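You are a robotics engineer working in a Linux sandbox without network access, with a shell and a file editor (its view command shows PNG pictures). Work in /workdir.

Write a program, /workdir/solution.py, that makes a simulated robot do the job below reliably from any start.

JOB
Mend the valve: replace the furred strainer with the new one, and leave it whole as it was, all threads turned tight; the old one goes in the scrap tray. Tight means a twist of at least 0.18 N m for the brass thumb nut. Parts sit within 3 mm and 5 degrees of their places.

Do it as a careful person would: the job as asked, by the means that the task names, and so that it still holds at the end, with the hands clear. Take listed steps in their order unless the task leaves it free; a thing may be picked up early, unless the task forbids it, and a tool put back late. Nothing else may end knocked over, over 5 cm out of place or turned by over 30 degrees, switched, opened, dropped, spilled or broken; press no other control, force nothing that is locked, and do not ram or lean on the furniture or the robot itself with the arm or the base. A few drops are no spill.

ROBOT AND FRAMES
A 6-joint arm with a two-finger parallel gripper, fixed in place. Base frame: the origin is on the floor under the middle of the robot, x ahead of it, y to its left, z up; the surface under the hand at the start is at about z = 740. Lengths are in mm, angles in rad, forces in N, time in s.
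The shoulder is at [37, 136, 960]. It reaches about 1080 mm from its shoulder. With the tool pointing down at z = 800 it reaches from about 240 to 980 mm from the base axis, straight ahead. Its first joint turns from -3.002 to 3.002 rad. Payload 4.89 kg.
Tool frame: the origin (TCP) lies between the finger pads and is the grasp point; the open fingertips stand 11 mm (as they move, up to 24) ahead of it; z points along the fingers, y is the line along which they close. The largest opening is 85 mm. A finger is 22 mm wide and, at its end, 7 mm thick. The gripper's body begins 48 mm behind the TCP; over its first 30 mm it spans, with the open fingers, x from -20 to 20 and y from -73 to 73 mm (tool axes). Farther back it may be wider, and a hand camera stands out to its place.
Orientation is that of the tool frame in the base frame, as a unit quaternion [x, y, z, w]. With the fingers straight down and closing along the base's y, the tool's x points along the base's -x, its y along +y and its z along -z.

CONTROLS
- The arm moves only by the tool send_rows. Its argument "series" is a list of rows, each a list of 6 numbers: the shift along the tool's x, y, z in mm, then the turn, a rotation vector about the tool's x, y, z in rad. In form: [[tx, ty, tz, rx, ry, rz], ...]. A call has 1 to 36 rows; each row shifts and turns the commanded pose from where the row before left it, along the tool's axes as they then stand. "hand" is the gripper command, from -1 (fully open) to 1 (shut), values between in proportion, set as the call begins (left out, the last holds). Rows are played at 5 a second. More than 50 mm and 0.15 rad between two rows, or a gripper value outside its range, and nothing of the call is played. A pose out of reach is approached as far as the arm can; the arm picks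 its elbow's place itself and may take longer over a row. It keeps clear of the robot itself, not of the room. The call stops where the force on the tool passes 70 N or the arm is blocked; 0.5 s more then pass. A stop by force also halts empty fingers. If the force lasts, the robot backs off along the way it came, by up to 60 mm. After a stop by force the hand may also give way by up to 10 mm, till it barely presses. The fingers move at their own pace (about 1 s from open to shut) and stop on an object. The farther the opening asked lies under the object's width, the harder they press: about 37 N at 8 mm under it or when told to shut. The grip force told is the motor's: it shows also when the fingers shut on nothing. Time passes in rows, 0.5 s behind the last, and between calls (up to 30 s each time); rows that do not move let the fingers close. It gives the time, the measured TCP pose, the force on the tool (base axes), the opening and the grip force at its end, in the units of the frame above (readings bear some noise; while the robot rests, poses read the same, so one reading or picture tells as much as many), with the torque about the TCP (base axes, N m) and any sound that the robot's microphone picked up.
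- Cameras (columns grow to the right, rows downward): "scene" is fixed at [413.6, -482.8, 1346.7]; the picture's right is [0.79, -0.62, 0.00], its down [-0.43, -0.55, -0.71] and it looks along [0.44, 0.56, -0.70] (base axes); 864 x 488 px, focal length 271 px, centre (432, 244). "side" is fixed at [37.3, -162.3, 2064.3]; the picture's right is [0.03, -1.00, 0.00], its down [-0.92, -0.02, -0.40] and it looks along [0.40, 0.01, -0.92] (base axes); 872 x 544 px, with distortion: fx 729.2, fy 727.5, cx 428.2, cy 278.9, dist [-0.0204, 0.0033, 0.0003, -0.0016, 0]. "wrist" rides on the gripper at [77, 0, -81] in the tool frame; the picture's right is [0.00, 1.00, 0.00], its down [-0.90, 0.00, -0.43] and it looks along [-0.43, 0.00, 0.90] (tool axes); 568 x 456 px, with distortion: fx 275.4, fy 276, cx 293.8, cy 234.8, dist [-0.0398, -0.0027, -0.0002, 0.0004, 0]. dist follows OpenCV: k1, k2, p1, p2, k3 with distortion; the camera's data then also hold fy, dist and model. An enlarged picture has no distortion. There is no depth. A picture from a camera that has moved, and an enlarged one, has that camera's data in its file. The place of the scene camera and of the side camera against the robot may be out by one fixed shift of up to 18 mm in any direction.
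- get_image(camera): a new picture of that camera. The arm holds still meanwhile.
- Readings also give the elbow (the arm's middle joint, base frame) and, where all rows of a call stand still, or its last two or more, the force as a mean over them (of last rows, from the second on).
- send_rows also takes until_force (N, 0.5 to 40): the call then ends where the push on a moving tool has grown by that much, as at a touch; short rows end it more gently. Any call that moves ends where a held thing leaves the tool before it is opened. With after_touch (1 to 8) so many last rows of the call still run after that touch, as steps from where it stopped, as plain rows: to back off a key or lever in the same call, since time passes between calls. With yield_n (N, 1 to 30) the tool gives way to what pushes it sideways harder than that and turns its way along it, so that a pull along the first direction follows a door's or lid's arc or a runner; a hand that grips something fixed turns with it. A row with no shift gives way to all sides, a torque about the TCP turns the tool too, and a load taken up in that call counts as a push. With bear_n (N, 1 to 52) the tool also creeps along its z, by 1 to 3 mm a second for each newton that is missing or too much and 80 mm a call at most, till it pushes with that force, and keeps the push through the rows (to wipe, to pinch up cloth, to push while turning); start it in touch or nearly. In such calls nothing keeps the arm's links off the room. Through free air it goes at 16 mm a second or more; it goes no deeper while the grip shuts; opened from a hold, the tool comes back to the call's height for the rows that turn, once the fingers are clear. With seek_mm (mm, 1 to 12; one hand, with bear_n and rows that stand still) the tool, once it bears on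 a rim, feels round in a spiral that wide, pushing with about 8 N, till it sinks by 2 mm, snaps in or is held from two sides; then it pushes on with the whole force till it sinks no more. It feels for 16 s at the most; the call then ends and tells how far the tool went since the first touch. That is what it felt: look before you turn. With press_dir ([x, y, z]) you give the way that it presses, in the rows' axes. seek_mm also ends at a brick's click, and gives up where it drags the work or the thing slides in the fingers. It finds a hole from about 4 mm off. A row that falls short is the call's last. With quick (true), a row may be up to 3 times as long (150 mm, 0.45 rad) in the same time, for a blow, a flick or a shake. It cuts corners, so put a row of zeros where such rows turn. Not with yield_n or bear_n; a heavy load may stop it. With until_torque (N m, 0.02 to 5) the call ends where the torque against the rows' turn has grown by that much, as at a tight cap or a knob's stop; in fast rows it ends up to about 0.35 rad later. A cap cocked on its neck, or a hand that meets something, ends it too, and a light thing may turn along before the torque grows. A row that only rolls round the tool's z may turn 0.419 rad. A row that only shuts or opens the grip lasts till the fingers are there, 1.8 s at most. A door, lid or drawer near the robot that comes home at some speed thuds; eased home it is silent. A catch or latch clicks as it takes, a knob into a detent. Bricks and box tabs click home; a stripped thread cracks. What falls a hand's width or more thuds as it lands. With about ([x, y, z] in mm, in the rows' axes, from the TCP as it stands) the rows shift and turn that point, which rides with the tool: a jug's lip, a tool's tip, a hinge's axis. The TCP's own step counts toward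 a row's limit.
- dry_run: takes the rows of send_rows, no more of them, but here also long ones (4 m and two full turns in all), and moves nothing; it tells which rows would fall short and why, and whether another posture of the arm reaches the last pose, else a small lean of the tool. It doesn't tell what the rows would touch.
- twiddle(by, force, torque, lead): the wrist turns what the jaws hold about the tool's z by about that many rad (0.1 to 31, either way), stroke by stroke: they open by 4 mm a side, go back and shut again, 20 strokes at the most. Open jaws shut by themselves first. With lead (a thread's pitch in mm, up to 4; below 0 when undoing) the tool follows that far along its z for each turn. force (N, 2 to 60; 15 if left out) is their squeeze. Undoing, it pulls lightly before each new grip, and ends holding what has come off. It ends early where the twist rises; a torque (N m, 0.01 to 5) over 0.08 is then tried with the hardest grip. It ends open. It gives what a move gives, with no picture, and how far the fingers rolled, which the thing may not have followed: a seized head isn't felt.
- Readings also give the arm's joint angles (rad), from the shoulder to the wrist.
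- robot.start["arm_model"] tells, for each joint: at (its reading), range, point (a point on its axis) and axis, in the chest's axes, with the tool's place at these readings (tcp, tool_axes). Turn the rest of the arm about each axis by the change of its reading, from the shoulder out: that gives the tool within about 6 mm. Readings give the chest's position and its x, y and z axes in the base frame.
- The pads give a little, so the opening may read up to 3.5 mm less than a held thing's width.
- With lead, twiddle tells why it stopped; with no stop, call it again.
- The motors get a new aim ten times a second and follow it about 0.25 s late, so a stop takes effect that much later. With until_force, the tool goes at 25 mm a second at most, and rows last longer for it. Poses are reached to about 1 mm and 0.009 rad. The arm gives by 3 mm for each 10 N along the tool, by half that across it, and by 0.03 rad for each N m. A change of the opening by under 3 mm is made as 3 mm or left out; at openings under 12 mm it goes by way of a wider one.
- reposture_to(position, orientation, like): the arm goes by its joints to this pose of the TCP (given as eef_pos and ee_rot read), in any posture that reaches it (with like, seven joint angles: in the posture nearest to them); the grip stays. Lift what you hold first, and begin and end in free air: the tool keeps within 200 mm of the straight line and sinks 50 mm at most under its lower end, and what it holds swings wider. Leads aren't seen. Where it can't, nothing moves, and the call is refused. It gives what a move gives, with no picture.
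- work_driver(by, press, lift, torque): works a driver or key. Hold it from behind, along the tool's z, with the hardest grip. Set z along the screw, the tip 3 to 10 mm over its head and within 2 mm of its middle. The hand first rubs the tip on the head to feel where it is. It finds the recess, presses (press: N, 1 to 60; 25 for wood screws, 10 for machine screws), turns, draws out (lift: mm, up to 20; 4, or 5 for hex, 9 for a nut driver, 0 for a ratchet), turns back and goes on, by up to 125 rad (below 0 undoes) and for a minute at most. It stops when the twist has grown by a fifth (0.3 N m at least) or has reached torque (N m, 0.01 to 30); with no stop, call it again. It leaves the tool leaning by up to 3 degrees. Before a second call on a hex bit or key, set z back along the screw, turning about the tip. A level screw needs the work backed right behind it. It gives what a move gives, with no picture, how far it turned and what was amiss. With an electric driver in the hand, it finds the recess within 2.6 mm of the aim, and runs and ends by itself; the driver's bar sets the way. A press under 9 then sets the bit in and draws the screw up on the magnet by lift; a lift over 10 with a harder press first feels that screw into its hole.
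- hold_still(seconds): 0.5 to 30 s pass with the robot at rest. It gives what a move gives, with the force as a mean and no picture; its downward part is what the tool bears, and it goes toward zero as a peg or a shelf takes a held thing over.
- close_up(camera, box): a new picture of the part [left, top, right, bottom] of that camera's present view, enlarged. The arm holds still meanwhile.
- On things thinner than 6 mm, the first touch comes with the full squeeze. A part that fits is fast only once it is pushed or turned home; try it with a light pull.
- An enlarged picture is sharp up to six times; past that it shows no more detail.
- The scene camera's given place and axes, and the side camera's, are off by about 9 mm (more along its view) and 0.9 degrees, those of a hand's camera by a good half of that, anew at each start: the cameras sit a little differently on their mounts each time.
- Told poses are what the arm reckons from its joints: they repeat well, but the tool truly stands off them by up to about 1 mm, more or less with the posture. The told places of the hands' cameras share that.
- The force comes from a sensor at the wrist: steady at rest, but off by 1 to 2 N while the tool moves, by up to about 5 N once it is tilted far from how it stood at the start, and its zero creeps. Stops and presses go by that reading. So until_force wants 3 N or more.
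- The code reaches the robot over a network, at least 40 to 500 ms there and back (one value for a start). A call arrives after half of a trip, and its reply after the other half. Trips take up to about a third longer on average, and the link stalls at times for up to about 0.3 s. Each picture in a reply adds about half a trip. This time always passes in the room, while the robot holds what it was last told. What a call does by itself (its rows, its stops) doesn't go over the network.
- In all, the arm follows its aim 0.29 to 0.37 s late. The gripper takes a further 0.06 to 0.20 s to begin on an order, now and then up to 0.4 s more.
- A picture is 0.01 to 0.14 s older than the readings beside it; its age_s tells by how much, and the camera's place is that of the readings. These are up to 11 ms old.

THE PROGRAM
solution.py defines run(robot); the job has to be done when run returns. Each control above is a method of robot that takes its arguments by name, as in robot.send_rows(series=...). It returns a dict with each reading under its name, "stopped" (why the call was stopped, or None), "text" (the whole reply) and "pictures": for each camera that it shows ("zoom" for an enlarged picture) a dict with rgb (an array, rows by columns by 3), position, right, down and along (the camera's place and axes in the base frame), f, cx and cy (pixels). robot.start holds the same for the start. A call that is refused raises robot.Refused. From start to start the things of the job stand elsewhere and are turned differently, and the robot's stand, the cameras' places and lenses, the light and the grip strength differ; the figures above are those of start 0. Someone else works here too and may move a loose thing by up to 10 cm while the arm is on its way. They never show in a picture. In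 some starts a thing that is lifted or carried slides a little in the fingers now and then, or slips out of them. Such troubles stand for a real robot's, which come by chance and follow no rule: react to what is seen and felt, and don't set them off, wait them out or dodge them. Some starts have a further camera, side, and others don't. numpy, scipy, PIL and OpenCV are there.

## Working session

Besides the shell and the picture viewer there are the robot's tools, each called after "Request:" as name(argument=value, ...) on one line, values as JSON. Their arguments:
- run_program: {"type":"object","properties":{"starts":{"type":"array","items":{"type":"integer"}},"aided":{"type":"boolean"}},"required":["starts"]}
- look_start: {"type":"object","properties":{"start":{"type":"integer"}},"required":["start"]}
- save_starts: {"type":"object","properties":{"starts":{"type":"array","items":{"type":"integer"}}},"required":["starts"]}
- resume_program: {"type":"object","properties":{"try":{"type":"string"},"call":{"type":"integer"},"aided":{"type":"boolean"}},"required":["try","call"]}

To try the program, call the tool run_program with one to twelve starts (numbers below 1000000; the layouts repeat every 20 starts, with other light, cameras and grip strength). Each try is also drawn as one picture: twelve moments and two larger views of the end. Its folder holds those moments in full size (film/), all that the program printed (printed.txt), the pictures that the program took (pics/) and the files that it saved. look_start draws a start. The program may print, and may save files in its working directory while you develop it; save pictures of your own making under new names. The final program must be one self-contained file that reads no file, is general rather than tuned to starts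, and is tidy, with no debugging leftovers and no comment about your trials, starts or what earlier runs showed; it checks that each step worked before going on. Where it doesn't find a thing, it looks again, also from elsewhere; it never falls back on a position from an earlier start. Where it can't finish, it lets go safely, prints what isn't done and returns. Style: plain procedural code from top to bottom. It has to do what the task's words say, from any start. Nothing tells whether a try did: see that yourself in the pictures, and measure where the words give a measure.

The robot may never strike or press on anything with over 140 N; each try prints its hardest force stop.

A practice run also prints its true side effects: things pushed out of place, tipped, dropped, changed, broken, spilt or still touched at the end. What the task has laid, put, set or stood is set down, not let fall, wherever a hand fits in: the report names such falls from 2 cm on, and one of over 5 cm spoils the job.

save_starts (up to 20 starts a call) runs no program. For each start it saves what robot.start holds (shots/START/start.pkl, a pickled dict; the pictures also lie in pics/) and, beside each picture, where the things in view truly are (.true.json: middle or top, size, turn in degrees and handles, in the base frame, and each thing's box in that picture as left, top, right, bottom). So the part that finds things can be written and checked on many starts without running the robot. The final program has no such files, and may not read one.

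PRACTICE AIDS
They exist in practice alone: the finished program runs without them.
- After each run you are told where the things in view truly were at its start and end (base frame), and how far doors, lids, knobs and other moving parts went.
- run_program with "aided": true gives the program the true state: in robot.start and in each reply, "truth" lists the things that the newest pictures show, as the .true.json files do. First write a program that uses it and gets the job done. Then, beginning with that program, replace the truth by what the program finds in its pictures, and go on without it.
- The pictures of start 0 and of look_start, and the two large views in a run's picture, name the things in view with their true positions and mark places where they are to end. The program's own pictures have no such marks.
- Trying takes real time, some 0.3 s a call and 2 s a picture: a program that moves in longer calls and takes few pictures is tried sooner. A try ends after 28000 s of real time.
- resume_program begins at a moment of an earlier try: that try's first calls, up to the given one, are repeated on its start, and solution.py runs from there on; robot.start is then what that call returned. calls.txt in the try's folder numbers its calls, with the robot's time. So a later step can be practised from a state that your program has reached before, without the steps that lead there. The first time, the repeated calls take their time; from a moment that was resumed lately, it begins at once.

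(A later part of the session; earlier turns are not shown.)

```bash
cd /workdir && wc -l dev/main.py && sed -n 1,420p dev/main.py
```

```text
1215 dev/main.py
"""Mend the spray valve: strip it, swap the strainer, build it up again and tighten the nut.

Lengths are in mm and angles in rad. The hand's attitude is given as a yaw about the vertical
(the heading in which the hand camera looks) and a tilt about the line along which the jaws close.
"""
from itertools import combinations, product
from types import SimpleNamespace as Record

import cv2
import numpy as np
from scipy.ndimage import distance_transform_edt, map_coordinates, maximum_filter1d
from scipy.optimize import least_squares
from scipy.sparse.csgraph import connected_components
from scipy.spatial import KDTree
from scipy.spatial.transform import Rotation

NUT, FACE, RING, DISC = "thumb nut", "spray face", "bumper ring", "flow disc"
OLD, NEW = "furred strainer", "new strainer"

# Colours as bounds on hue, saturation and brightness, with the table top as white.
BRASS = (33, 58, 0.35, 1.0, 0.15, 3.0)
YELLOW = (36, 60, 0.40, 1.0, 0.15, 3.0)
BRIGHT_YELLOW = (36, 60, 0.47, 1.0, 0.57, 3.0)
BROWN = (16, 38, 0.28, 0.75, 0.15, 1.3)
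GREEN = (112, 165, 0.32, 1.0, 0.10, 3.0)
BLUE = (205, 238, 0.40, 1.0, 0.10, 3.0)
SLATE = (200, 250, 0.06, 0.24, 0.45, 1.5)
RED = (-12, 12, 0.50, 1.0, 0.15, 3.0)

# seat: height of the part's underside over the table when it is on the valve.
# hold: height of the fingertips over that underside. rims: (radius, height over the middle).
PARTS = {
    NUT: Record(width=27, height=15, seat=141, hold=1.5, colour=BRASS,
                rims=[(13.5, 7.5), (13.5, -3.5), (9, -7.5)]),
    FACE: Record(width=52, height=10, seat=131, hold=1.5, colour=SLATE, rims=[(26, 5), (26, -4)]),
    RING: Record(width=59, height=27, seat=104, hold=10, colour=BLUE, rims=[(29.5, 13.5), (29.5, -13.5)]),
    DISC: Record(width=36, height=9, seat=122, hold=1.5, colour=GREEN, rims=[(18, 4.5), (18, -4.5)]),
    OLD: Record(width=40, height=18, seat=104, hold=5, colour=BROWN, rims=[(20, 9), (20, -9)]),
    NEW: Record(width=40, height=18, seat=104, hold=5, colour=YELLOW, rims=[(20, 9), (20, -9)]),
}
EDGE_LOSS = 0.4                 # rounded edges make an outline this much smaller than its part
NOZZLE_RADII = (17.0, 21.5)     # the two circles of nozzles in the spray face
FACE_TOP, STUD_TOP, NUT_TOP = 141, 153.5, 156
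THREAD_TURN, PITCH = 40.0, 1.0  # the nut's travel on the stud, as an angle, and its lead
TIGHT, TIGHT_AIM = 0.21, 0.28   # twist in N m: the least accepted (0.18 and a margin) and the aim
TRAY_WIDTH, TRAY_CORNER, TRAY_FLOOR, TRAY_RIM = 120, 11, 4, 20
CARD_WIDTH, CARD_HEIGHT = 420, 270

# The hand as boxes in the tool frame: x from, x to, half width in y, z from, z to.
HAND_BOXES = [(-20, 20, 76, -100, -22), (-39, 39, 39, -184, -100), (-55, -30, 16, -125, -84),
              (38, 100, 16, -132, -85)]
WRIST_RADIUS, WRIST_Z = 160, -184
MAX_YAW, MAX_TILT = 2.8, 0.8
REACH = 920                     # how far from the base the upright hand gets at the height of travel
TRAVEL, ABOVE_CARD, OVERVIEW = 210, 330, 370  # heights of the TCP over the table
HOVER = 45                      # the hand stops this far short of a grip for a last look
MARGIN = 12                     # the least gap to things that the hand passes
MAPPED = 440                    # the table is surveyed this far from the valve
CENTRED = 2.0                   # the largest offset from the valve's axis that a part is left with
JAW_SLACK = 12
TRIES = 12

BASE = np.zeros(3)
UP = np.array([0.0, 0.0, 1.0])
STILL = [0, 0, 0, 0, 0, 0]
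DIRECTIONS = np.array([[np.cos(a), np.sin(a)] for a in np.linspace(0, 2 * np.pi, 32, endpoint=False)])

world = Record()


class Unfinished(Exception):
    """The job cannot be carried on."""


# ---------------------------------------------------------------- geometry

def heading(yaw):
    return np.array([np.cos(yaw), np.sin(yaw), 0.0])


def at_height(point, height):
    return np.array([point[0], point[1], world.table + height])


def flat_distance(a, b):
    return np.linalg.norm(np.asarray(a)[..., :2] - np.asarray(b)[..., :2], axis=-1)


def circle(centre, axis, radius, count=48):
    first = np.cross(axis, [0.6, 0.8, 0] if abs(axis[2]) > 0.7 else UP)
    first /= np.linalg.norm(first)
    angles = np.linspace(0, 2 * np.pi, count, endpoint=False)[:, None]
    return centre + radius * (np.cos(angles) * first + np.sin(angles) * np.cross(axis, first))


def rim_points(name, centre, axis):
    return np.vstack([circle(centre + axis * z, axis, radius) for radius, z in PARTS[name].rims])


def attitude(yaw, tilt=0.0):
    """The tool's axes, as columns, with the fingers down."""
    return (Rotation.from_euler("z", yaw).as_matrix() @ np.diag([-1.0, 1.0, -1.0])
            @ Rotation.from_euler("y", tilt).as_matrix())


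def easy_yaw(point):
    """The yaw that leaves the last joint in the middle of its range at this place."""
    return np.arctan2(point[1], point[0]) - np.arcsin(160 / max(np.hypot(point[0], point[1]), 300))


def fingertip(opening):
    """How far the fingertips stand ahead of the TCP; they swing on 57 mm links."""
    return np.sqrt(57 ** 2 - (opening / 2 - 5.2) ** 2) - 32.3


# ---------------------------------------------------------------- obstacles

def fixtures():
    """Points on the valve's body and stud and on the leaflet."""
    levels = [(42, z) for z in range(8, 100, 10)] + [(30, 104)] + [(5, z) for z in range(112, 160, 8)]
    return np.vstack([circle(at_height(world.valve, z), UP, r, 24) for r, z in levels] + [world.card])


def obstacles(skip):
    """Points on everything known, but for the part named."""
    parts = [rim_points(name, *place) for name, place in world.places.items() if name != skip]
    return np.vstack([fixtures(), *parts, world.tray + 4 * UP, world.tray - 8 * UP])


def clearance(points, position, axes, opening):
    """The least distance between the points and the hand in this pose; below zero where they overlap."""
    x, y, z = ((points - position) @ axes).T
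    fingers = [(-11, 11, opening / 2 + 8, 5, 24), (-13, 13, opening / 2 + 14, -22, 5)]
    gaps = [np.hypot(np.maximum(np.hypot(x, y) - WRIST_RADIUS, 0), np.maximum(z - WRIST_Z, 0))]
    for x0, x1, half, z0, z1 in HAND_BOXES + fingers:
        outside = np.array([np.maximum(x0 - x, x - x1), abs(y) - half, np.maximum(z0 - z, z - z1)])
        gaps.append(np.linalg.norm(np.maximum(outside, 0), axis=0) + np.minimum(outside.max(axis=0), 0))
    return np.min(gaps, initial=1000)


def sight_gap(points, eye, target):
    """How closely the line of sight passes the points."""
    line = target - eye
    share = np.clip((points - eye) @ line / (line @ line), 0, 1)
    return np.linalg.norm(points - eye - share[:, None] * line, axis=1).min(initial=1000)


# ---------------------------------------------------------------- moving

def tool_pose():
    return np.array(world.reading["eef_pos"], float), Rotation.from_quat(world.reading["ee_rot"]).as_matrix()


def yaw_and_tilt():
    position, axes = tool_pose()
    middle = easy_yaw(position)
    yaw = np.arctan2(-axes[0, 1], axes[1, 1])
    return middle + (yaw - middle + np.pi) % (2 * np.pi) - np.pi, np.arcsin(axes[2, 0])


def send(rows, **options):
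    """Play rows and notice a lost part. Returns why the call stopped, or None."""
    world.reading = world.robot.send_rows(series=np.array(rows, float).tolist(), **options)
    if world.held and world.reading["opening"] < PARTS[world.held.name].width - 4:
        world.places[world.held.name] = (at_height(tool_pose()[0], 10), UP)
        world.held = None
    return world.reading["stopped"]


def rows_through(poses, step, turn=0.12):
    """Rows along straight lines through poses, each a place, a yaw and a tilt."""
    position, axes = tool_pose()
    last = np.r_[position, yaw_and_tilt()]
    rows = []
    for pose in poses:
        change = np.array(pose) - last
        count = int(max(np.linalg.norm(change[:3]) / step, np.linalg.norm(change[3:]) / turn)) + 1
        for _ in range(count):
            last = last + change / count
            following = attitude(*last[3:])
            rows.append([*(change[:3] @ axes / count), *Rotation.from_matrix(axes.T @ following).as_rotvec()])
            axes = following
    return rows


def follow(poses, step, **options):
    """Go through poses and settle at the last. Returns whether the hand arrived."""
    rows = rows_through(poses, step) + [STILL]
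    for first in range(0, len(rows), 36):
        if send(rows[first:first + 36], **options):
            return False
    return np.linalg.norm(tool_pose()[0] - poses[-1][:3]) < 4


def move(goal, yaw, tilt=0.0, step=35, **options):
    return follow([[*goal, yaw, tilt]], step, **options)


def rise(height=TRAVEL):
    """Go straight up; where the arm cannot follow that, straighten the hand on the way."""
    top = at_height(tool_pose()[0], height)
    yaw, tilt = yaw_and_tilt()
    return tool_pose()[0][2] > top[2] - 5 or move(top, yaw, tilt, step=30) or move(top, yaw, step=10, until_force=12)


def route(goal, yaw, tilt):
    """The poses up, across and down to a goal; over the leaflet if that is in the way."""
    position, angles = tool_pose()[0], yaw_and_tilt()
    height = max(TRAVEL, goal[2] - world.table)
    way = np.linspace([*at_height(position, height), *angles], [*at_height(goal, height), yaw, tilt], 12)
    if min(clearance(world.card, pose[:3], attitude(*pose[3:]), 85) for pose in way) < MARGIN:
        height = max(height, ABOVE_CARD)
    return ([*at_height(position, min(height, ABOVE_CARD)), *angles], [*at_height(goal, height), yaw, tilt],
            [*goal, yaw, tilt])


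def reachable(position, yaw, tilt):
    """Whether the arm can come down to a pose, go in along the fingers and rise from there again."""
    hover = position - HOVER * attitude(yaw, tilt)[:, 2]
    poses = [*route(hover, yaw, tilt)[1:], [*(position - 4 * UP), yaw, tilt], [*at_height(position, TRAVEL), yaw, tilt]]
    return "would fall short" not in world.robot.dry_run(series=np.array(rows_through(poses, 150, 0.5)).tolist())


def carrying_height(pose, points):
    """The lowest height of the TCP at which the hand and its load pass over the points in this pose."""
    held, axes = world.held, attitude(*pose[3:])
    load = rim_points(held.name, axes @ held.centre, axes @ held.axis)
    beneath = points[flat_distance(points, pose[:3] + axes @ held.centre) < PARTS[held.name].width / 2 + MARGIN]
    ground = world.table + (TRAY_RIM if flat_distance(pose, world.valve) < MAPPED else FACE_TOP)
    height = beneath[:, 2].max(initial=ground) + MARGIN - load[:, 2].min()
    while clearance(points, np.r_[pose[:2], height], axes, PARTS[held.name].width) < MARGIN:
        height += 6
    return height


def carry(goal, yaw, tilt=0.0):
    """Take the held part to a goal, gently and low, where a slip does least harm. Returns whether it got there."""
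    start, end = np.r_[tool_pose()[0], yaw_and_tilt()], np.r_[goal, yaw, tilt]
    way = np.linspace(start, end, int(max(flat_distance(start, end) / 17, *abs(end - start)[3:] / 0.11)) + 2)
    points = obstacles(world.held.name)
    heights = maximum_filter1d([carrying_height(pose, points) for pose in way], 3)
    way[:, 2] = np.minimum(np.maximum.accumulate(heights), np.maximum.accumulate(heights[::-1])[::-1])
    return all(follow(leg, 18) and world.held for leg in (way[:1], [*way[1:], end]))


def travel(goal, yaw, tilt=0.0):
    """Take the empty hand to a goal. Returns whether it got there."""
    up, across, down = route(goal, yaw, tilt)
    return rise(up[2] - world.table) and follow([across], 30) and (down[2] > across[2] - 1 or follow([down], 30))


def feel_down(distance, force, step=2.0):
    """Lower the hand until it touches something. Returns the height of the TCP, or None without a touch."""
    count = min(int(distance / step) + 1, 36)
    shift = -UP @ tool_pose()[1] * distance / count
    stopped = send([[*shift, 0, 0, 0]] * count, until_force=force)
    return tool_pose()[0][2] if stopped else None


def set_jaws(opening):
    send([STILL], hand=float(np.clip(1 - 2 * opening / 85, -1, 1)))


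def squeeze(name):
    """Shut on a part. Returns whether the jaws stopped at its width."""
    set_jaws(PARTS[name].width - 10)
    send([STILL])
    return -3.5 < world.reading["opening"] - PARTS[name].width < 1.5


def let_go():
    """Open gently and draw the fingers back from the part."""
    world.held = None
    send([STILL] * 3, hand=float(max(1 - 2 * (world.reading["opening"] + 14) / 85, -1)))
    send([[0, 0, -8, 0, 0, 0]] * 4)


# ---------------------------------------------------------------- pictures

def make_view(picture):
    """A picture freed of distortion and colour cast, with its camera."""
    rgb, f = picture["rgb"], float(picture["f"])
    if picture.get("dist") is not None:
        lens = np.array([[f, 0, picture["cx"]], [0, picture["fy"], picture["cy"]], [0, 0, 1.0]])
        pinhole = lens.copy()
        pinhole[1, 1] = f
        rgb = cv2.undistort(rgb, lens, np.array(picture["dist"], float), None, pinhole)
    image = cv2.GaussianBlur(rgb.astype(np.float32), (0, 0), 0.8)
    pale = image[::4, ::4].reshape(-1, 3)
    pale = pale[pale.max(axis=1) <= 1.5 * pale.min(axis=1)]
    image /= np.median(pale[pale.sum(axis=1) >= np.percentile(pale.sum(axis=1), 40)], axis=0)
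    return Record(grey=image.mean(axis=2), hsv=cv2.cvtColor(image, cv2.COLOR_RGB2HSV), f=f,
                  middle=np.array([picture["cx"], picture["cy"]]), eye=np.array(picture["position"], float),
                  axes=np.array([picture["right"], picture["down"], picture["along"]], float))


def remounted(view, mount):
    """The view with its camera shifted and turned by the six numbers of the mount's error."""
    return Record(**{**vars(view), "eye": view.eye + mount[:3] @ view.axes,
                     "axes": Rotation.from_rotvec(mount[3:6]).as_matrix() @ view.axes})


def project(view, points):
    local = (points - view.eye) @ view.axes.T
    return view.middle + view.f * local[..., :2] / np.maximum(local[..., 2:], 1)


def rays(view, pixels):
    pixels = np.asarray(pixels, float)
    return np.concatenate([(pixels - view.middle) / view.f, np.ones_like(pixels[..., :1])], axis=-1) @ view.axes


def on_level(view, pixels, z):
    directions = rays(view, pixels)
    return view.eye + directions * (z - view.eye[2]) / np.minimum(directions[..., 2:], -0.01)


def mm_per_pixel(view, point):
    return (point - view.eye) @ view.axes[2] / view.f


def triangulate(first, first_pixels, second, second_pixels):
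    """Where pairs of rays meet, and by how much they miss each other."""
    a, b = rays(first, first_pixels), rays(second, second_pixels)
    normal = np.cross(a, b)
    scaled = normal / np.maximum((normal ** 2).sum(axis=-1, keepdims=True), 1e-12)
    base = second.eye - first.eye
    on_a = first.eye + a * (np.cross(base, b) * scaled).sum(axis=-1, keepdims=True)
    on_b = second.eye + b * (np.cross(base, a) * scaled).sum(axis=-1, keepdims=True)
    return (on_a + on_b) / 2, np.linalg.norm(on_a - on_b, axis=-1)


def level_grid(centre, half, cell):
    steps = np.arange(-half, half + cell / 2, cell)
    x, y = np.meshgrid(centre[0] + steps, centre[1] + steps)
    return np.dstack([x, y, np.full_like(x, centre[2])])


def sample(view, image, grid):
    return cv2.remap(image, project(view, grid).astype(np.float32), None, cv2.INTER_LINEAR)


def look(point=None, half=0):
    """A view from the hand camera: all of it, or enlarged to so many mm about a point."""
    if point is None:
        return remounted(make_view(world.robot.get_image(camera="wrist")["pictures"]["wrist"]), world.mount)
    position, axes = tool_pose()
    camera, local = world.camera, (point - position) @ axes
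    height, width = camera.grey.shape
    reach = np.clip(half / mm_per_pixel(camera, local), 45, height / 2 - 1) * np.array([width / height, 1])
    middle = np.clip(project(camera, local), reach, [width, height] - reach)
    box = [int(edge) for edge in (*(middle - reach), *(middle + reach))]
    return remounted(make_view(world.robot.close_up(camera="wrist", box=box)["pictures"]["zoom"]), world.mount)


def viewpoint(point, yaw, height=TRAVEL):
    """Where the TCP has to be for the hand camera to look straight at a point; farther back if that is too far."""
    camera = world.camera
    depth = world.table + height - camera.eye[2] - point[2]
    back = max(-depth * camera.axes[2, 0] / camera.axes[2, 2] - camera.eye[0], 0)
    while flat_distance(point - back * heading(yaw), BASE) > REACH and back < 250:
        back += 10
    return at_height(point - back * heading(yaw), height)


def disc_kernel(size):
    return cv2.getStructuringElement(cv2.MORPH_ELLIPSE, (int(size) // 2 * 2 + 1,) * 2)


def colour_mask(view, colour):
    hue, saturation, value = cv2.split(view.hsv)
    return (((hue - colour[0]) % 360 < colour[1] - colour[0]) & (saturation > colour[2])
            & (saturation <= colour[3]) & (value > colour[4]) & (value < colour[5])).astype(np.uint8)


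def make_blob(view, pixels, z, of_nozzles=False):
    """The convex outline of some pixels, with its middle in the picture and at a level."""
    hull = cv2.convexHull(pixels.astype(np.float32)).reshape(-1, 2)
    pixel = np.array(cv2.minEnclosingCircle(hull)[0])
    point = on_level(view, pixel, z)
    return Record(view=view, hull=hull.astype(float), pixel=pixel, point=point, of_nozzles=of_nozzles,
                  size=2 * np.sqrt(cv2.contourArea(hull) / np.pi) * mm_per_pixel(view, point),
                  whole=hull.min() > 1 and np.all(hull.max(axis=0) < np.array(view.grey.shape[::-1]) - 2))


def lobes(contour, least):
    """The two halves of a contour with a waist, as where two parts touch; each is at least so many pixels round."""
    stride = len(contour) // 150 + 1
    points = contour[::stride, 0]
    steps = abs(np.arange(len(points))[:, None] - np.arange(len(points)))
    arc = np.minimum(steps, len(points) - steps) * stride
    slimness = np.where(arc > least, flat_distance(points[:, None], points) / np.maximum(arc, 1), 1)
    first, second = sorted(np.unravel_index(slimness.argmin(), slimness.shape))
    if slimness[first, second] > 0.45:
        return []
    return [points[first:second + 1], np.vstack([points[second:], points[:first + 1]])]


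def blobs(view, colour, near, smallest, largest):
    """Outlines of patches of a colour whose size in mm, at the level of a point, is within bounds.

    Those nearest to the point come first."""
    scale = max(mm_per_pixel(view, near), 0.05)
    mask = cv2.morphologyEx(colour_mask(view, colour), cv2.MORPH_OPEN, disc_kernel(1.2 / scale))
    mask = cv2.morphologyEx(mask, cv2.MORPH_CLOSE, disc_kernel(2.5 / scale))
    contours = [contour for contour in cv2.findContours(mask, cv2.RETR_LIST, cv2.CHAIN_APPROX_NONE)[0]
                if cv2.contourArea(contour, oriented=True) < 0]
    contours += [lobe for contour in contours for lobe in lobes(contour, 45 / scale)]
    found = [make_blob(view, contour, near[2]) for contour in contours]
    return sorted((blob for blob in found if smallest < blob.size < largest),
                  key=lambda blob: flat_distance(blob.point, near))


def dark_spots(grey, scale):
    """The pixels of dark spots as large as a nozzle, in a picture of so many mm per pixel."""
    around = cv2.morphologyEx(grey, cv2.MORPH_CLOSE, disc_kernel(4 / scale))
    _, _, stats, middles = cv2.connectedComponentsWithStats((grey < 0.75 * around).astype(np.uint8))
    middles = middles[(stats[:, 2:4].max(axis=1) * scale < 3.8) & (stats[:, 4] * scale ** 2 > 0.9)]
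    rims = map_coordinates(grey, (middles[:, None] + DIRECTIONS * 2.4 / scale).T[::-1], order=1)
    return middles[rims.min(axis=0) > 0.72 * rims.max(axis=0)]
```

```bash
cd /workdir && sed -n 420,820p dev/main.py
```

```text
    return middles[rims.min(axis=0) > 0.72 * rims.max(axis=0)]


def nozzle_blobs(view, near):
    """Outlines of crowds of dark spots like that of the spray face's nozzles."""
    scale = max(mm_per_pixel(view, near), 0.05)
    spots = dark_spots(view.grey, scale)
    count, crowd = connected_components(flat_distance(spots[:, None], spots) * scale < 10)
    found = [make_blob(view, spots[crowd == index], near[2], of_nozzles=True)
             for index in range(count) if np.sum(crowd == index) >= 24]
    return [blob for blob in found if 20 < blob.size < 90]


def outline_misses(points, blob):
    """By how many mm an outline reaches beyond a model's points, in every direction."""
    reaches = [(pixels @ DIRECTIONS.T).max(axis=0) for pixels in (blob.hull, project(blob.view, points))]
    return (reaches[0] - reaches[1]) * mm_per_pixel(blob.view, points.mean(axis=0))


# ---------------------------------------------------------------- finding the valve

def valve_candidates(views):
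    """Places within reach where a blue ring carries something of brass, the likeliest first."""
    found = []
    for view in views:
        brass = colour_mask(view, BRASS).astype(np.float32)
        ahead = on_level(view, view.middle, world.table + 120)
        for blob in blobs(view, BLUE, ahead, 20, 110):
            nut = level_grid(on_level(view, blob.pixel, world.table + 122) + 28 * UP, 30, 2)
            if 300 < flat_distance(blob.point, BASE) < 1000 and sample(view, brass, nut).mean() > 0.02:
                found.append(at_height(blob.point, FACE_TOP))
    found.sort(key=lambda point, every=np.array(found): -np.sum(flat_distance(every, point) < 60))
    return [point for i, point in enumerate(found) if all(flat_distance(point, other) > 40 for other in found[:i])]


def nozzles(view, near, half):
    """The spray face's nozzles: their pixels, the radius of the circle of each, and the face's middle."""
    cell = 0.25
    grid = level_grid(near, half, cell)
    grey = sample(view, view.grey, grid)
    around = cv2.morphologyEx(cv2.GaussianBlur(grey, (0, 0), 1), cv2.MORPH_CLOSE, disc_kernel(4 / cell))
    _, _, stats, middles = cv2.connectedComponentsWithStats((grey < 0.72 * around).astype(np.uint8))
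    width, height, area = (stats[:, 2:5] * [cell, cell, cell ** 2]).T
    round_spots = (area > 1.2) & (area < 8) & (abs(np.log(width / height)) < 0.35) & (area > 0.62 * width * height)
    spots = grid[0, 0, :2] + middles[round_spots] * cell
    if len(spots) < 20:
        return None
    close = flat_distance(spots[:, None], spots) < 50
    spots = spots[close[close.sum(axis=1).argmax()]]
    inner, outer = NOZZLE_RADII

    def radii(fit):
        return np.where(flat_distance(spots, fit) / fit[2] > (inner + outer) / 2, outer, inner)

    def misses(fit):
        return flat_distance(spots, fit) / fit[2] - radii(fit)

    fit = least_squares(lambda fit: flat_distance(spots, fit) - 19.7 * fit[2], [*np.median(spots, axis=0), 1],
                        loss="cauchy", f_scale=3).x
    fit = least_squares(misses, fit, loss="cauchy", f_scale=0.7).x
    good = abs(misses(fit)) < 0.6
    if good.sum() < 20 or not 0.75 < fit[2] < 1.3:
        return None
    return Record(view=view, pixels=project(view, np.c_[spots, np.full(len(spots), near[2])][good]),
                  radii=radii(fit)[good], centre=view.eye + ([*fit[:2], near[2]] - view.eye) / fit[2])


def confirm_valve(candidates):
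    """Look closely at each candidate from high up. Returns the middle of the spray face, or None."""
    for point in candidates[:4]:
        yaw = easy_yaw(point)
        travel(viewpoint(point, yaw, OVERVIEW), yaw)
        seen = nozzles(look(point, 95), point, 90)
        if seen:
            return seen.centre
    return None


def find_valve():
    """Look for the valve in the first pictures, and else sweep the hand camera over the table."""
    views = [make_view(picture) for picture in world.robot.start["pictures"].values()]
    face = confirm_valve(valve_candidates(views))
    ahead = np.arctan2(*world.robot.start["eef_pos"][1::-1])
    for distance, turn in product((620, 760), (0, -0.3, 0.3, -0.6, 0.6, -0.9, 0.9)):
        if face is None:
            travel(at_height(distance * heading(ahead + turn), OVERVIEW), ahead + turn)
            face = confirm_valve(valve_candidates([look()]))
    if face is None:
        raise Unfinished("the valve was not found")
    world.valve, world.table = face, face[2] - FACE_TOP


def solve_mount(sightings):
    """Fit the hand camera's error and the valve's axis to several sightings of the nozzles."""
    def misses(fit):
        rings = [flat_distance(on_level(remounted(seen.view, fit), seen.pixels, world.table + FACE_TOP), fit[6:])
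                 - seen.radii for seen in sightings]
        return np.r_[np.concatenate(rings), fit[:3] / 100, fit[3:6] * 2]

    solution = least_squares(misses, np.r_[np.zeros(6), world.valve[:2]], loss="soft_l1", f_scale=0.2)
    if np.median(abs(solution.fun)) > 0.3:
        raise Unfinished("the views of the valve do not agree")
    world.mount, world.valve = solution.x[:6], at_height(solution.x[6:], FACE_TOP)


def calibrate():
    """Measure the valve's axis and the hand camera's mount from all sides, and the height by touch."""
    middle = easy_yaw(world.valve)
    sightings = []
    for turn, height, aside in ((0, 320, 60), (1.6, 260, -30), (2.0, 205, 0), (0, 200, 0), (-2.0, 205, 0),
                                (-1.6, 290, 30), (0, 250, -40)):
        yaw = middle + turn
        move(at_height(world.valve + aside * heading(yaw + np.pi / 2), height), yaw)
        sightings.append(nozzles(look(world.valve, 50), world.valve, 48))
    sightings = [seen for seen in sightings if seen]
    if len(sightings) < 4:
        raise Unfinished("the spray face could not be measured")
    solve_mount(sightings)
    set_jaws(0)
    move(at_height(world.valve, NUT_TOP + fingertip(0) + 18), middle)
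    touch = feel_down(36, 4, step=1)
    if touch is None:
        raise Unfinished("the nut was not felt on the valve")
    world.table = touch - fingertip(0) - NUT_TOP
    rise()
    set_jaws(85)
    solve_mount(sightings)
    for name in (NUT, FACE, RING, DISC, OLD):
        world.places[name] = seated_place(name)


def seated_place(name):
    return at_height(world.valve, PARTS[name].seat + PARTS[name].height / 2), UP


# ---------------------------------------------------------------- the surroundings

def overview(stations):
    """Wide views from high up; a station is (forward, left) from the valve and the hand's tilt."""
    yaw = easy_yaw(world.valve)
    bearing = np.arctan2(world.valve[1], world.valve[0])
    views = []
    for forward, left, tilt in stations:
        point = world.valve + forward * heading(bearing) + left * heading(bearing + np.pi / 2)
        travel(at_height(point, OVERVIEW), yaw, tilt)
        views.append(look())
    return views


def find_card(views):
    """Points covering the leaflet, the leaning plane on which the print seen in several views lies."""
    sift = cv2.SIFT_create(contrastThreshold=0.02)
    features = [(view, *sift.detectAndCompute(np.clip(view.grey * 190, 0, 255).astype(np.uint8), None))
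                for view in views]
    points = [np.zeros((0, 3))]
    for (first, keys_a, marks_a), (second, keys_b, marks_b) in combinations(features, 2):
        if min(len(keys_a), len(keys_b)) > 2:
            matches = [a for a, b in cv2.BFMatcher().knnMatch(marks_a, marks_b, k=2) if a.distance < 0.8 * b.distance]
            met, gap = triangulate(first, np.reshape([keys_a[m.queryIdx].pt for m in matches], (-1, 2)),
                                   second, np.reshape([keys_b[m.trainIdx].pt for m in matches], (-1, 2)))
            points.append(met[gap < 3])
    points = np.vstack(points)
    height, away = points[:, 2] - world.table, flat_distance(points, world.valve)
    points = points[(height > 12) & (height < CARD_HEIGHT + 20) & (away > 70) & (away < 600)]
    best = points[:0]
    for a, b, c in np.random.default_rng(0).choice(points, (1500, 3)) if len(points) else []:
        normal = np.cross(b - a, c - a)
        normal /= np.linalg.norm(normal) + 1e-9
        on_plane = points[abs((points - a) @ normal) < 4]
        if 0.3 < abs(normal[2]) < 0.8 and len(on_plane) > len(best):
            best = on_plane
    if len(best) < 20:
        return points[:0]
    middle = best.mean(axis=0)
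    normal = np.linalg.svd(best - middle, full_matrices=False)[2][2]
    across = np.cross(normal, UP) / np.hypot(normal[0], normal[1])
    upward = np.cross(across, normal)
    offsets = np.sort((best - middle) @ across)
    left, right = min(offsets[-3] - CARD_WIDTH, offsets[2]), max(offsets[2] + CARD_WIDTH, offsets[-3])
    return np.array([middle + across * side + upward * (world.table + z - middle[2]) / upward[2]
                     for side in np.arange(left, right + 12, 12) for z in range(0, CARD_HEIGHT + 1, 10)])


def tray_rim(x, y, yaw):
    """Points round the tray's rim, a square with rounded corners."""
    diagonal = (TRAY_WIDTH / 2 - TRAY_CORNER) * np.sqrt(2)
    corners = [diagonal * heading(side + np.pi / 4) + TRAY_CORNER * heading(side + bend)
               for side in yaw + np.arange(4) * np.pi / 2 for bend in (0, np.pi / 4, np.pi / 2)]
    sides = [np.linspace(a, b, int(np.linalg.norm(b - a) / 5) + 1, endpoint=False)
             for a, b in zip(corners, np.roll(corners, -1, axis=0))]
    return at_height([x, y], TRAY_RIM) + np.vstack(sides)


def tray_outline(views):
    """The rim of the red tray, from the view that fits it best, or None."""
    def misses(fit, blob):
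        rim = tray_rim(*fit)
        return outline_misses(np.vstack([rim, rim - UP * (TRAY_RIM - 2)]), blob) + mm_per_pixel(blob.view, rim[0])

    fits = []
    for view in views:
        for blob in blobs(view, RED, on_level(view, view.middle, world.table + TRAY_RIM), 100, 200):
            corners = on_level(view, blob.hull, world.table + TRAY_RIM)[:, :2].astype(np.float32)
            middle, _, angle = cv2.minAreaRect(corners)
            if flat_distance(middle, world.valve) < 600:
                fits.append(least_squares(misses, [*middle, np.radians(angle)], loss="soft_l1", args=(blob,)))
    best = min(fits, key=lambda fit: fit.cost, default=None)
    return tray_rim(*best.x) if best and np.mean(abs(best.fun)) < 3 else None


def over_tray(point):
    rim = world.tray[:, :2].astype(np.float32)
    return cv2.pointPolygonTest(rim, (float(point[0]), float(point[1])), True) > 6


def find_tray():
    """Look at the tray where it was last seen, and else all round."""
    near = at_height(world.tray.mean(axis=0) if len(world.tray) else world.valve, TRAY_RIM)
    yaw = easy_yaw(near)
    travel(viewpoint(near, yaw, TRAVEL + 60), yaw)
    outline = tray_outline([look()])
    for left in (-250, 250, 0):
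        if outline is None:
            outline = tray_outline(overview([(-160, left, 0)]))
    if outline is None:
        raise Unfinished("the scrap tray was not found")
    world.tray = outline


def map_table(views):
    """For a grid of places round the valve, how far the bare table reaches about each."""
    cell = 4
    grid = level_grid(at_height(world.valve, 0), MAPPED, cell)
    votes = np.zeros(grid.shape[:2])
    for view in views:
        rough = cv2.blur(abs(view.grey - cv2.blur(view.grey, (7, 7))), (5, 5))
        bare = (view.hsv[..., 1] < 0.12) & (view.grey > 0.6) & (rough < 0.025)
        votes += sample(view, bare.astype(np.float32), grid) > 0.9
    room = distance_transform_edt(np.pad(votes >= 2, 1))[1:-1:3, 1:-1:3] * cell
    world.spots, world.room = grid[::3, ::3][room > 55], room[room > 55]


def survey():
    """Find the leaflet, the tray, the bare table and the new strainer."""
    views = overview([(-170, 130, 0.15), (-80, 110, -0.35), (-80, 0, -0.35), (-80, -110, -0.35), (-170, -130, 0.15),
                      (-190, 0, 0.15)])
    world.card = find_card(views)
    map_table(views)
    outline = tray_outline(views)
    if outline is None:
        find_tray()
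    else:
        world.tray = outline
    world.places[NEW] = (at_height(world.valve, 10), UP)
    if not any(measure(NEW, point) for point in part_candidates(NEW, views)):
        search(NEW)


def free_spots(name):
    """Places at which to set a part down, best first.

    A good one is near the valve, clear of other things, in easy reach and not toward the table's near edge."""
    others = np.array([place[0] for other, place in world.places.items() if other != name] + world.blocked)
    gap = flat_distance(world.spots[:, None], others).min(axis=1)
    from_valve, from_base = flat_distance(world.spots, world.valve), flat_distance(world.spots, BASE)
    room = np.minimum(world.room, KDTree(np.vstack([world.card, world.tray])[:, :2]).query(world.spots[:, :2])[0])
    toward_edge = flat_distance(world.valve, BASE) - from_base
    faults = np.maximum([470 - from_base, from_base - 800, 105 - room, 125 - gap, toward_edge / 4], 0).sum(axis=0)
    usable = (gap > 80) & (from_valve > 140) & (room > 55)
    return world.spots[usable][np.argsort((from_valve + 2 * faults)[usable])]


# ---------------------------------------------------------------- finding a part

def part_blobs(name, view, near):
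    """Outlines that may be a part. On the valve, the new strainer's dim image in the steel flange is left out."""
    part = PARTS[name]
    colour = BRIGHT_YELLOW if name == NEW and near[2] > world.table + 100 else part.colour
    coloured = blobs(view, colour, near, 0.6 * np.sqrt(part.width * part.height), 1.8 * part.width)
    return (nozzle_blobs(view, near) if name == FACE else []) + coloured


def model_points(name, centre, axis, blob):
    """The points of a part that make up this kind of outline. In the tray, shiny parts look red below."""
    if blob.of_nozzles:
        facing = axis * np.sign(axis @ (blob.view.eye - centre))
        return circle(centre + facing * PARTS[name].height / 2, axis, NOZZLE_RADII[1] + EDGE_LOSS)
    points = rim_points(name, centre, axis)
    return points[points[:, 2] > centre[2] - 2] if name in (NUT, NEW) and over_tray(centre) else points


def part_candidates(name, views):
    """Places on the table where something of the part's colour and size shows, nearest to its last place first."""
    last = at_height(world.places[name][0], PARTS[name].height / 2)
    found = [blob.point for view in views for blob in part_blobs(name, view, last)
             if flat_distance(blob.point, world.valve) < 520 and sight_gap(world.card, view.eye, blob.point) > 9
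             and sight_gap(np.array([place[0] for other, place in world.places.items() if other != name]),
                           view.eye, blob.point) > 14]
    found.sort(key=lambda point: flat_distance(point, last))
    return [point for i, point in enumerate(found) if all(flat_distance(point, other) > 50 for other in found[:i])][:4]


def fit_pose(name, seen, centre, axis, free):
    """Fit a part to its outlines, which may be a little swollen or shrunk.

    Free are 2 (x and y), 3 (and z) or 5 (and the axis) numbers of the pose."""
    sideways = circle(np.zeros(3), axis, 1, 4)[:2]

    def pose(fit):
        fit = np.r_[fit[1:], np.zeros(5 - free)]
        turned = axis + fit[3:] @ sideways
        return centre + fit[:3], turned / np.linalg.norm(turned)

    def misses(fit):
        beyond = np.concatenate([outline_misses(model_points(name, *pose(fit), blob), blob) for blob in seen])
        return np.r_[beyond + EDGE_LOSS - fit[0], 2 * fit[0]]

    solution = least_squares(misses, np.zeros(free + 1), loss="soft_l1", f_scale=0.3, max_nfev=40)
    return Record(place=pose(solution.x), error=np.mean(abs(solution.fun)) + max(abs(solution.x[0]) - 0.7, 0))


def fit_part(name, seen, centre):
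    """The pose that explains two outlines: standing if that will do, else leaning any way."""
    best = fit_pose(name, seen, centre, UP, 3)
    floor = world.table + TRAY_FLOOR * over_tray(centre)
    if name == NUT and best.place[0][2] < floor + PARTS[NUT].height / 2 - 2:
        best = fit_pose(name, seen, centre, -UP, 3)
    if best.error > 0.35:
        axes = [UP] + [heading(yaw) * np.sin(lean) + UP * np.cos(lean)
                       for yaw in np.arange(0, 6, np.pi / 3) for lean in (0.7, 1.5)]
        leaning = min((fit_pose(name, seen, centre, axis, 5) for axis in axes), key=lambda fit: fit.error)
        if leaning.error < 0.6 * best.error:
            best = leaning
    return best


def viewing_yaws(name, point):
    """Two well-separated yaws from which nothing hides the point."""
    points = obstacles(name)
    points = points[(points[:, 2] > point[2] + 10) & (flat_distance(points, point) > 12)]
    middle, now = easy_yaw(point), yaw_and_tilt()[0]
    merit = {}
    for turn in np.arange(-2.6, 2.7, 0.2):
        position = viewpoint(point, middle + turn)
        gap = sight_gap(points, position + attitude(middle + turn) @ world.camera.eye, point)
        too_far = max(flat_distance(position, BASE) - REACH, 0) + max(flat_distance(position, point) - 100, 0) / 10
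        merit[turn] = min(gap, PARTS[name].width / 2 + 20) - abs(turn) - too_far
    pair = max((pair for pair in combinations(merit, 2) if 1.7 < pair[1] - pair[0] < 3.7),
               key=lambda pair: merit[pair[0]] + merit[pair[1]])
    return sorted((middle + turn for turn in pair), key=lambda yaw: abs(yaw - now))


def on_card(point):
    """Whether a point lies on the leaflet, which has pictures of the parts."""
    return np.any(np.linalg.norm(world.card - point, axis=1) < 14)


def measure(name, near, centred=False):
    """Look for a part about a point from two sides and note its pose. Returns whether it was there."""
    seen = []
    for yaw in viewing_yaws(name, near):
        travel(viewpoint(near, yaw), yaw)
        seen.append([blob for blob in part_blobs(name, look(near, 125), near) if blob.whole][:4])
    fits = []
    for first, second in product(*seen):
        centre, gap = triangulate(first.view, first.pixel, second.view, second.pixel)
        if gap < 8 and -8 < centre[2] - world.table < 190 and flat_distance(first.view.eye, second.view.eye) > 50:
            fits.append(fit_part(name, [first, second], centre))
    best = min(fits, key=lambda fit: fit.error, default=None)
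    if best is None or best.error > (0.6 if on_card(best.place[0]) else 1.8):
        return False
    world.places[name] = best.place
    if not centred and np.linalg.norm(best.place[0] - near) > 30:
        return measure(name, best.place[0], centred=True)
    return True


def glance(name):
    """The part's middle as one look from here shows it, given its noted height and axis; None if it is not seen."""
    centre, axis = world.places[name]
    fits = [fit_pose(name, [blob], centre, axis, 2) for blob in part_blobs(name, look(centre, 55), centre)[:3]]
    best = min(fits, key=lambda fit: fit.error, default=None)
    return best.place[0] if best and best.error < 1.0 else None


def search(name):
    """Look for a part all over the work place."""
    for station in ((-150, 0, 0), (-100, 200, 0), (-100, -200, 0), (-250, 0, 0.3), (-20, 120, 0), (-20, -120, 0)):
        if any(measure(name, point) for point in part_candidates(name, overview([station]))):
            return
    raise Unfinished(f"the {name} was not found")


def locate(name):
    """Find a part anew: at its last place, on the valve or anywhere."""
    set_jaws(85)
    last = world.places[name][0]
    if measure(name, last):
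        return
    if flat_distance(last, world.valve) > 100 or not measure(name, seated_place(name)[0]):
        search(name)
```

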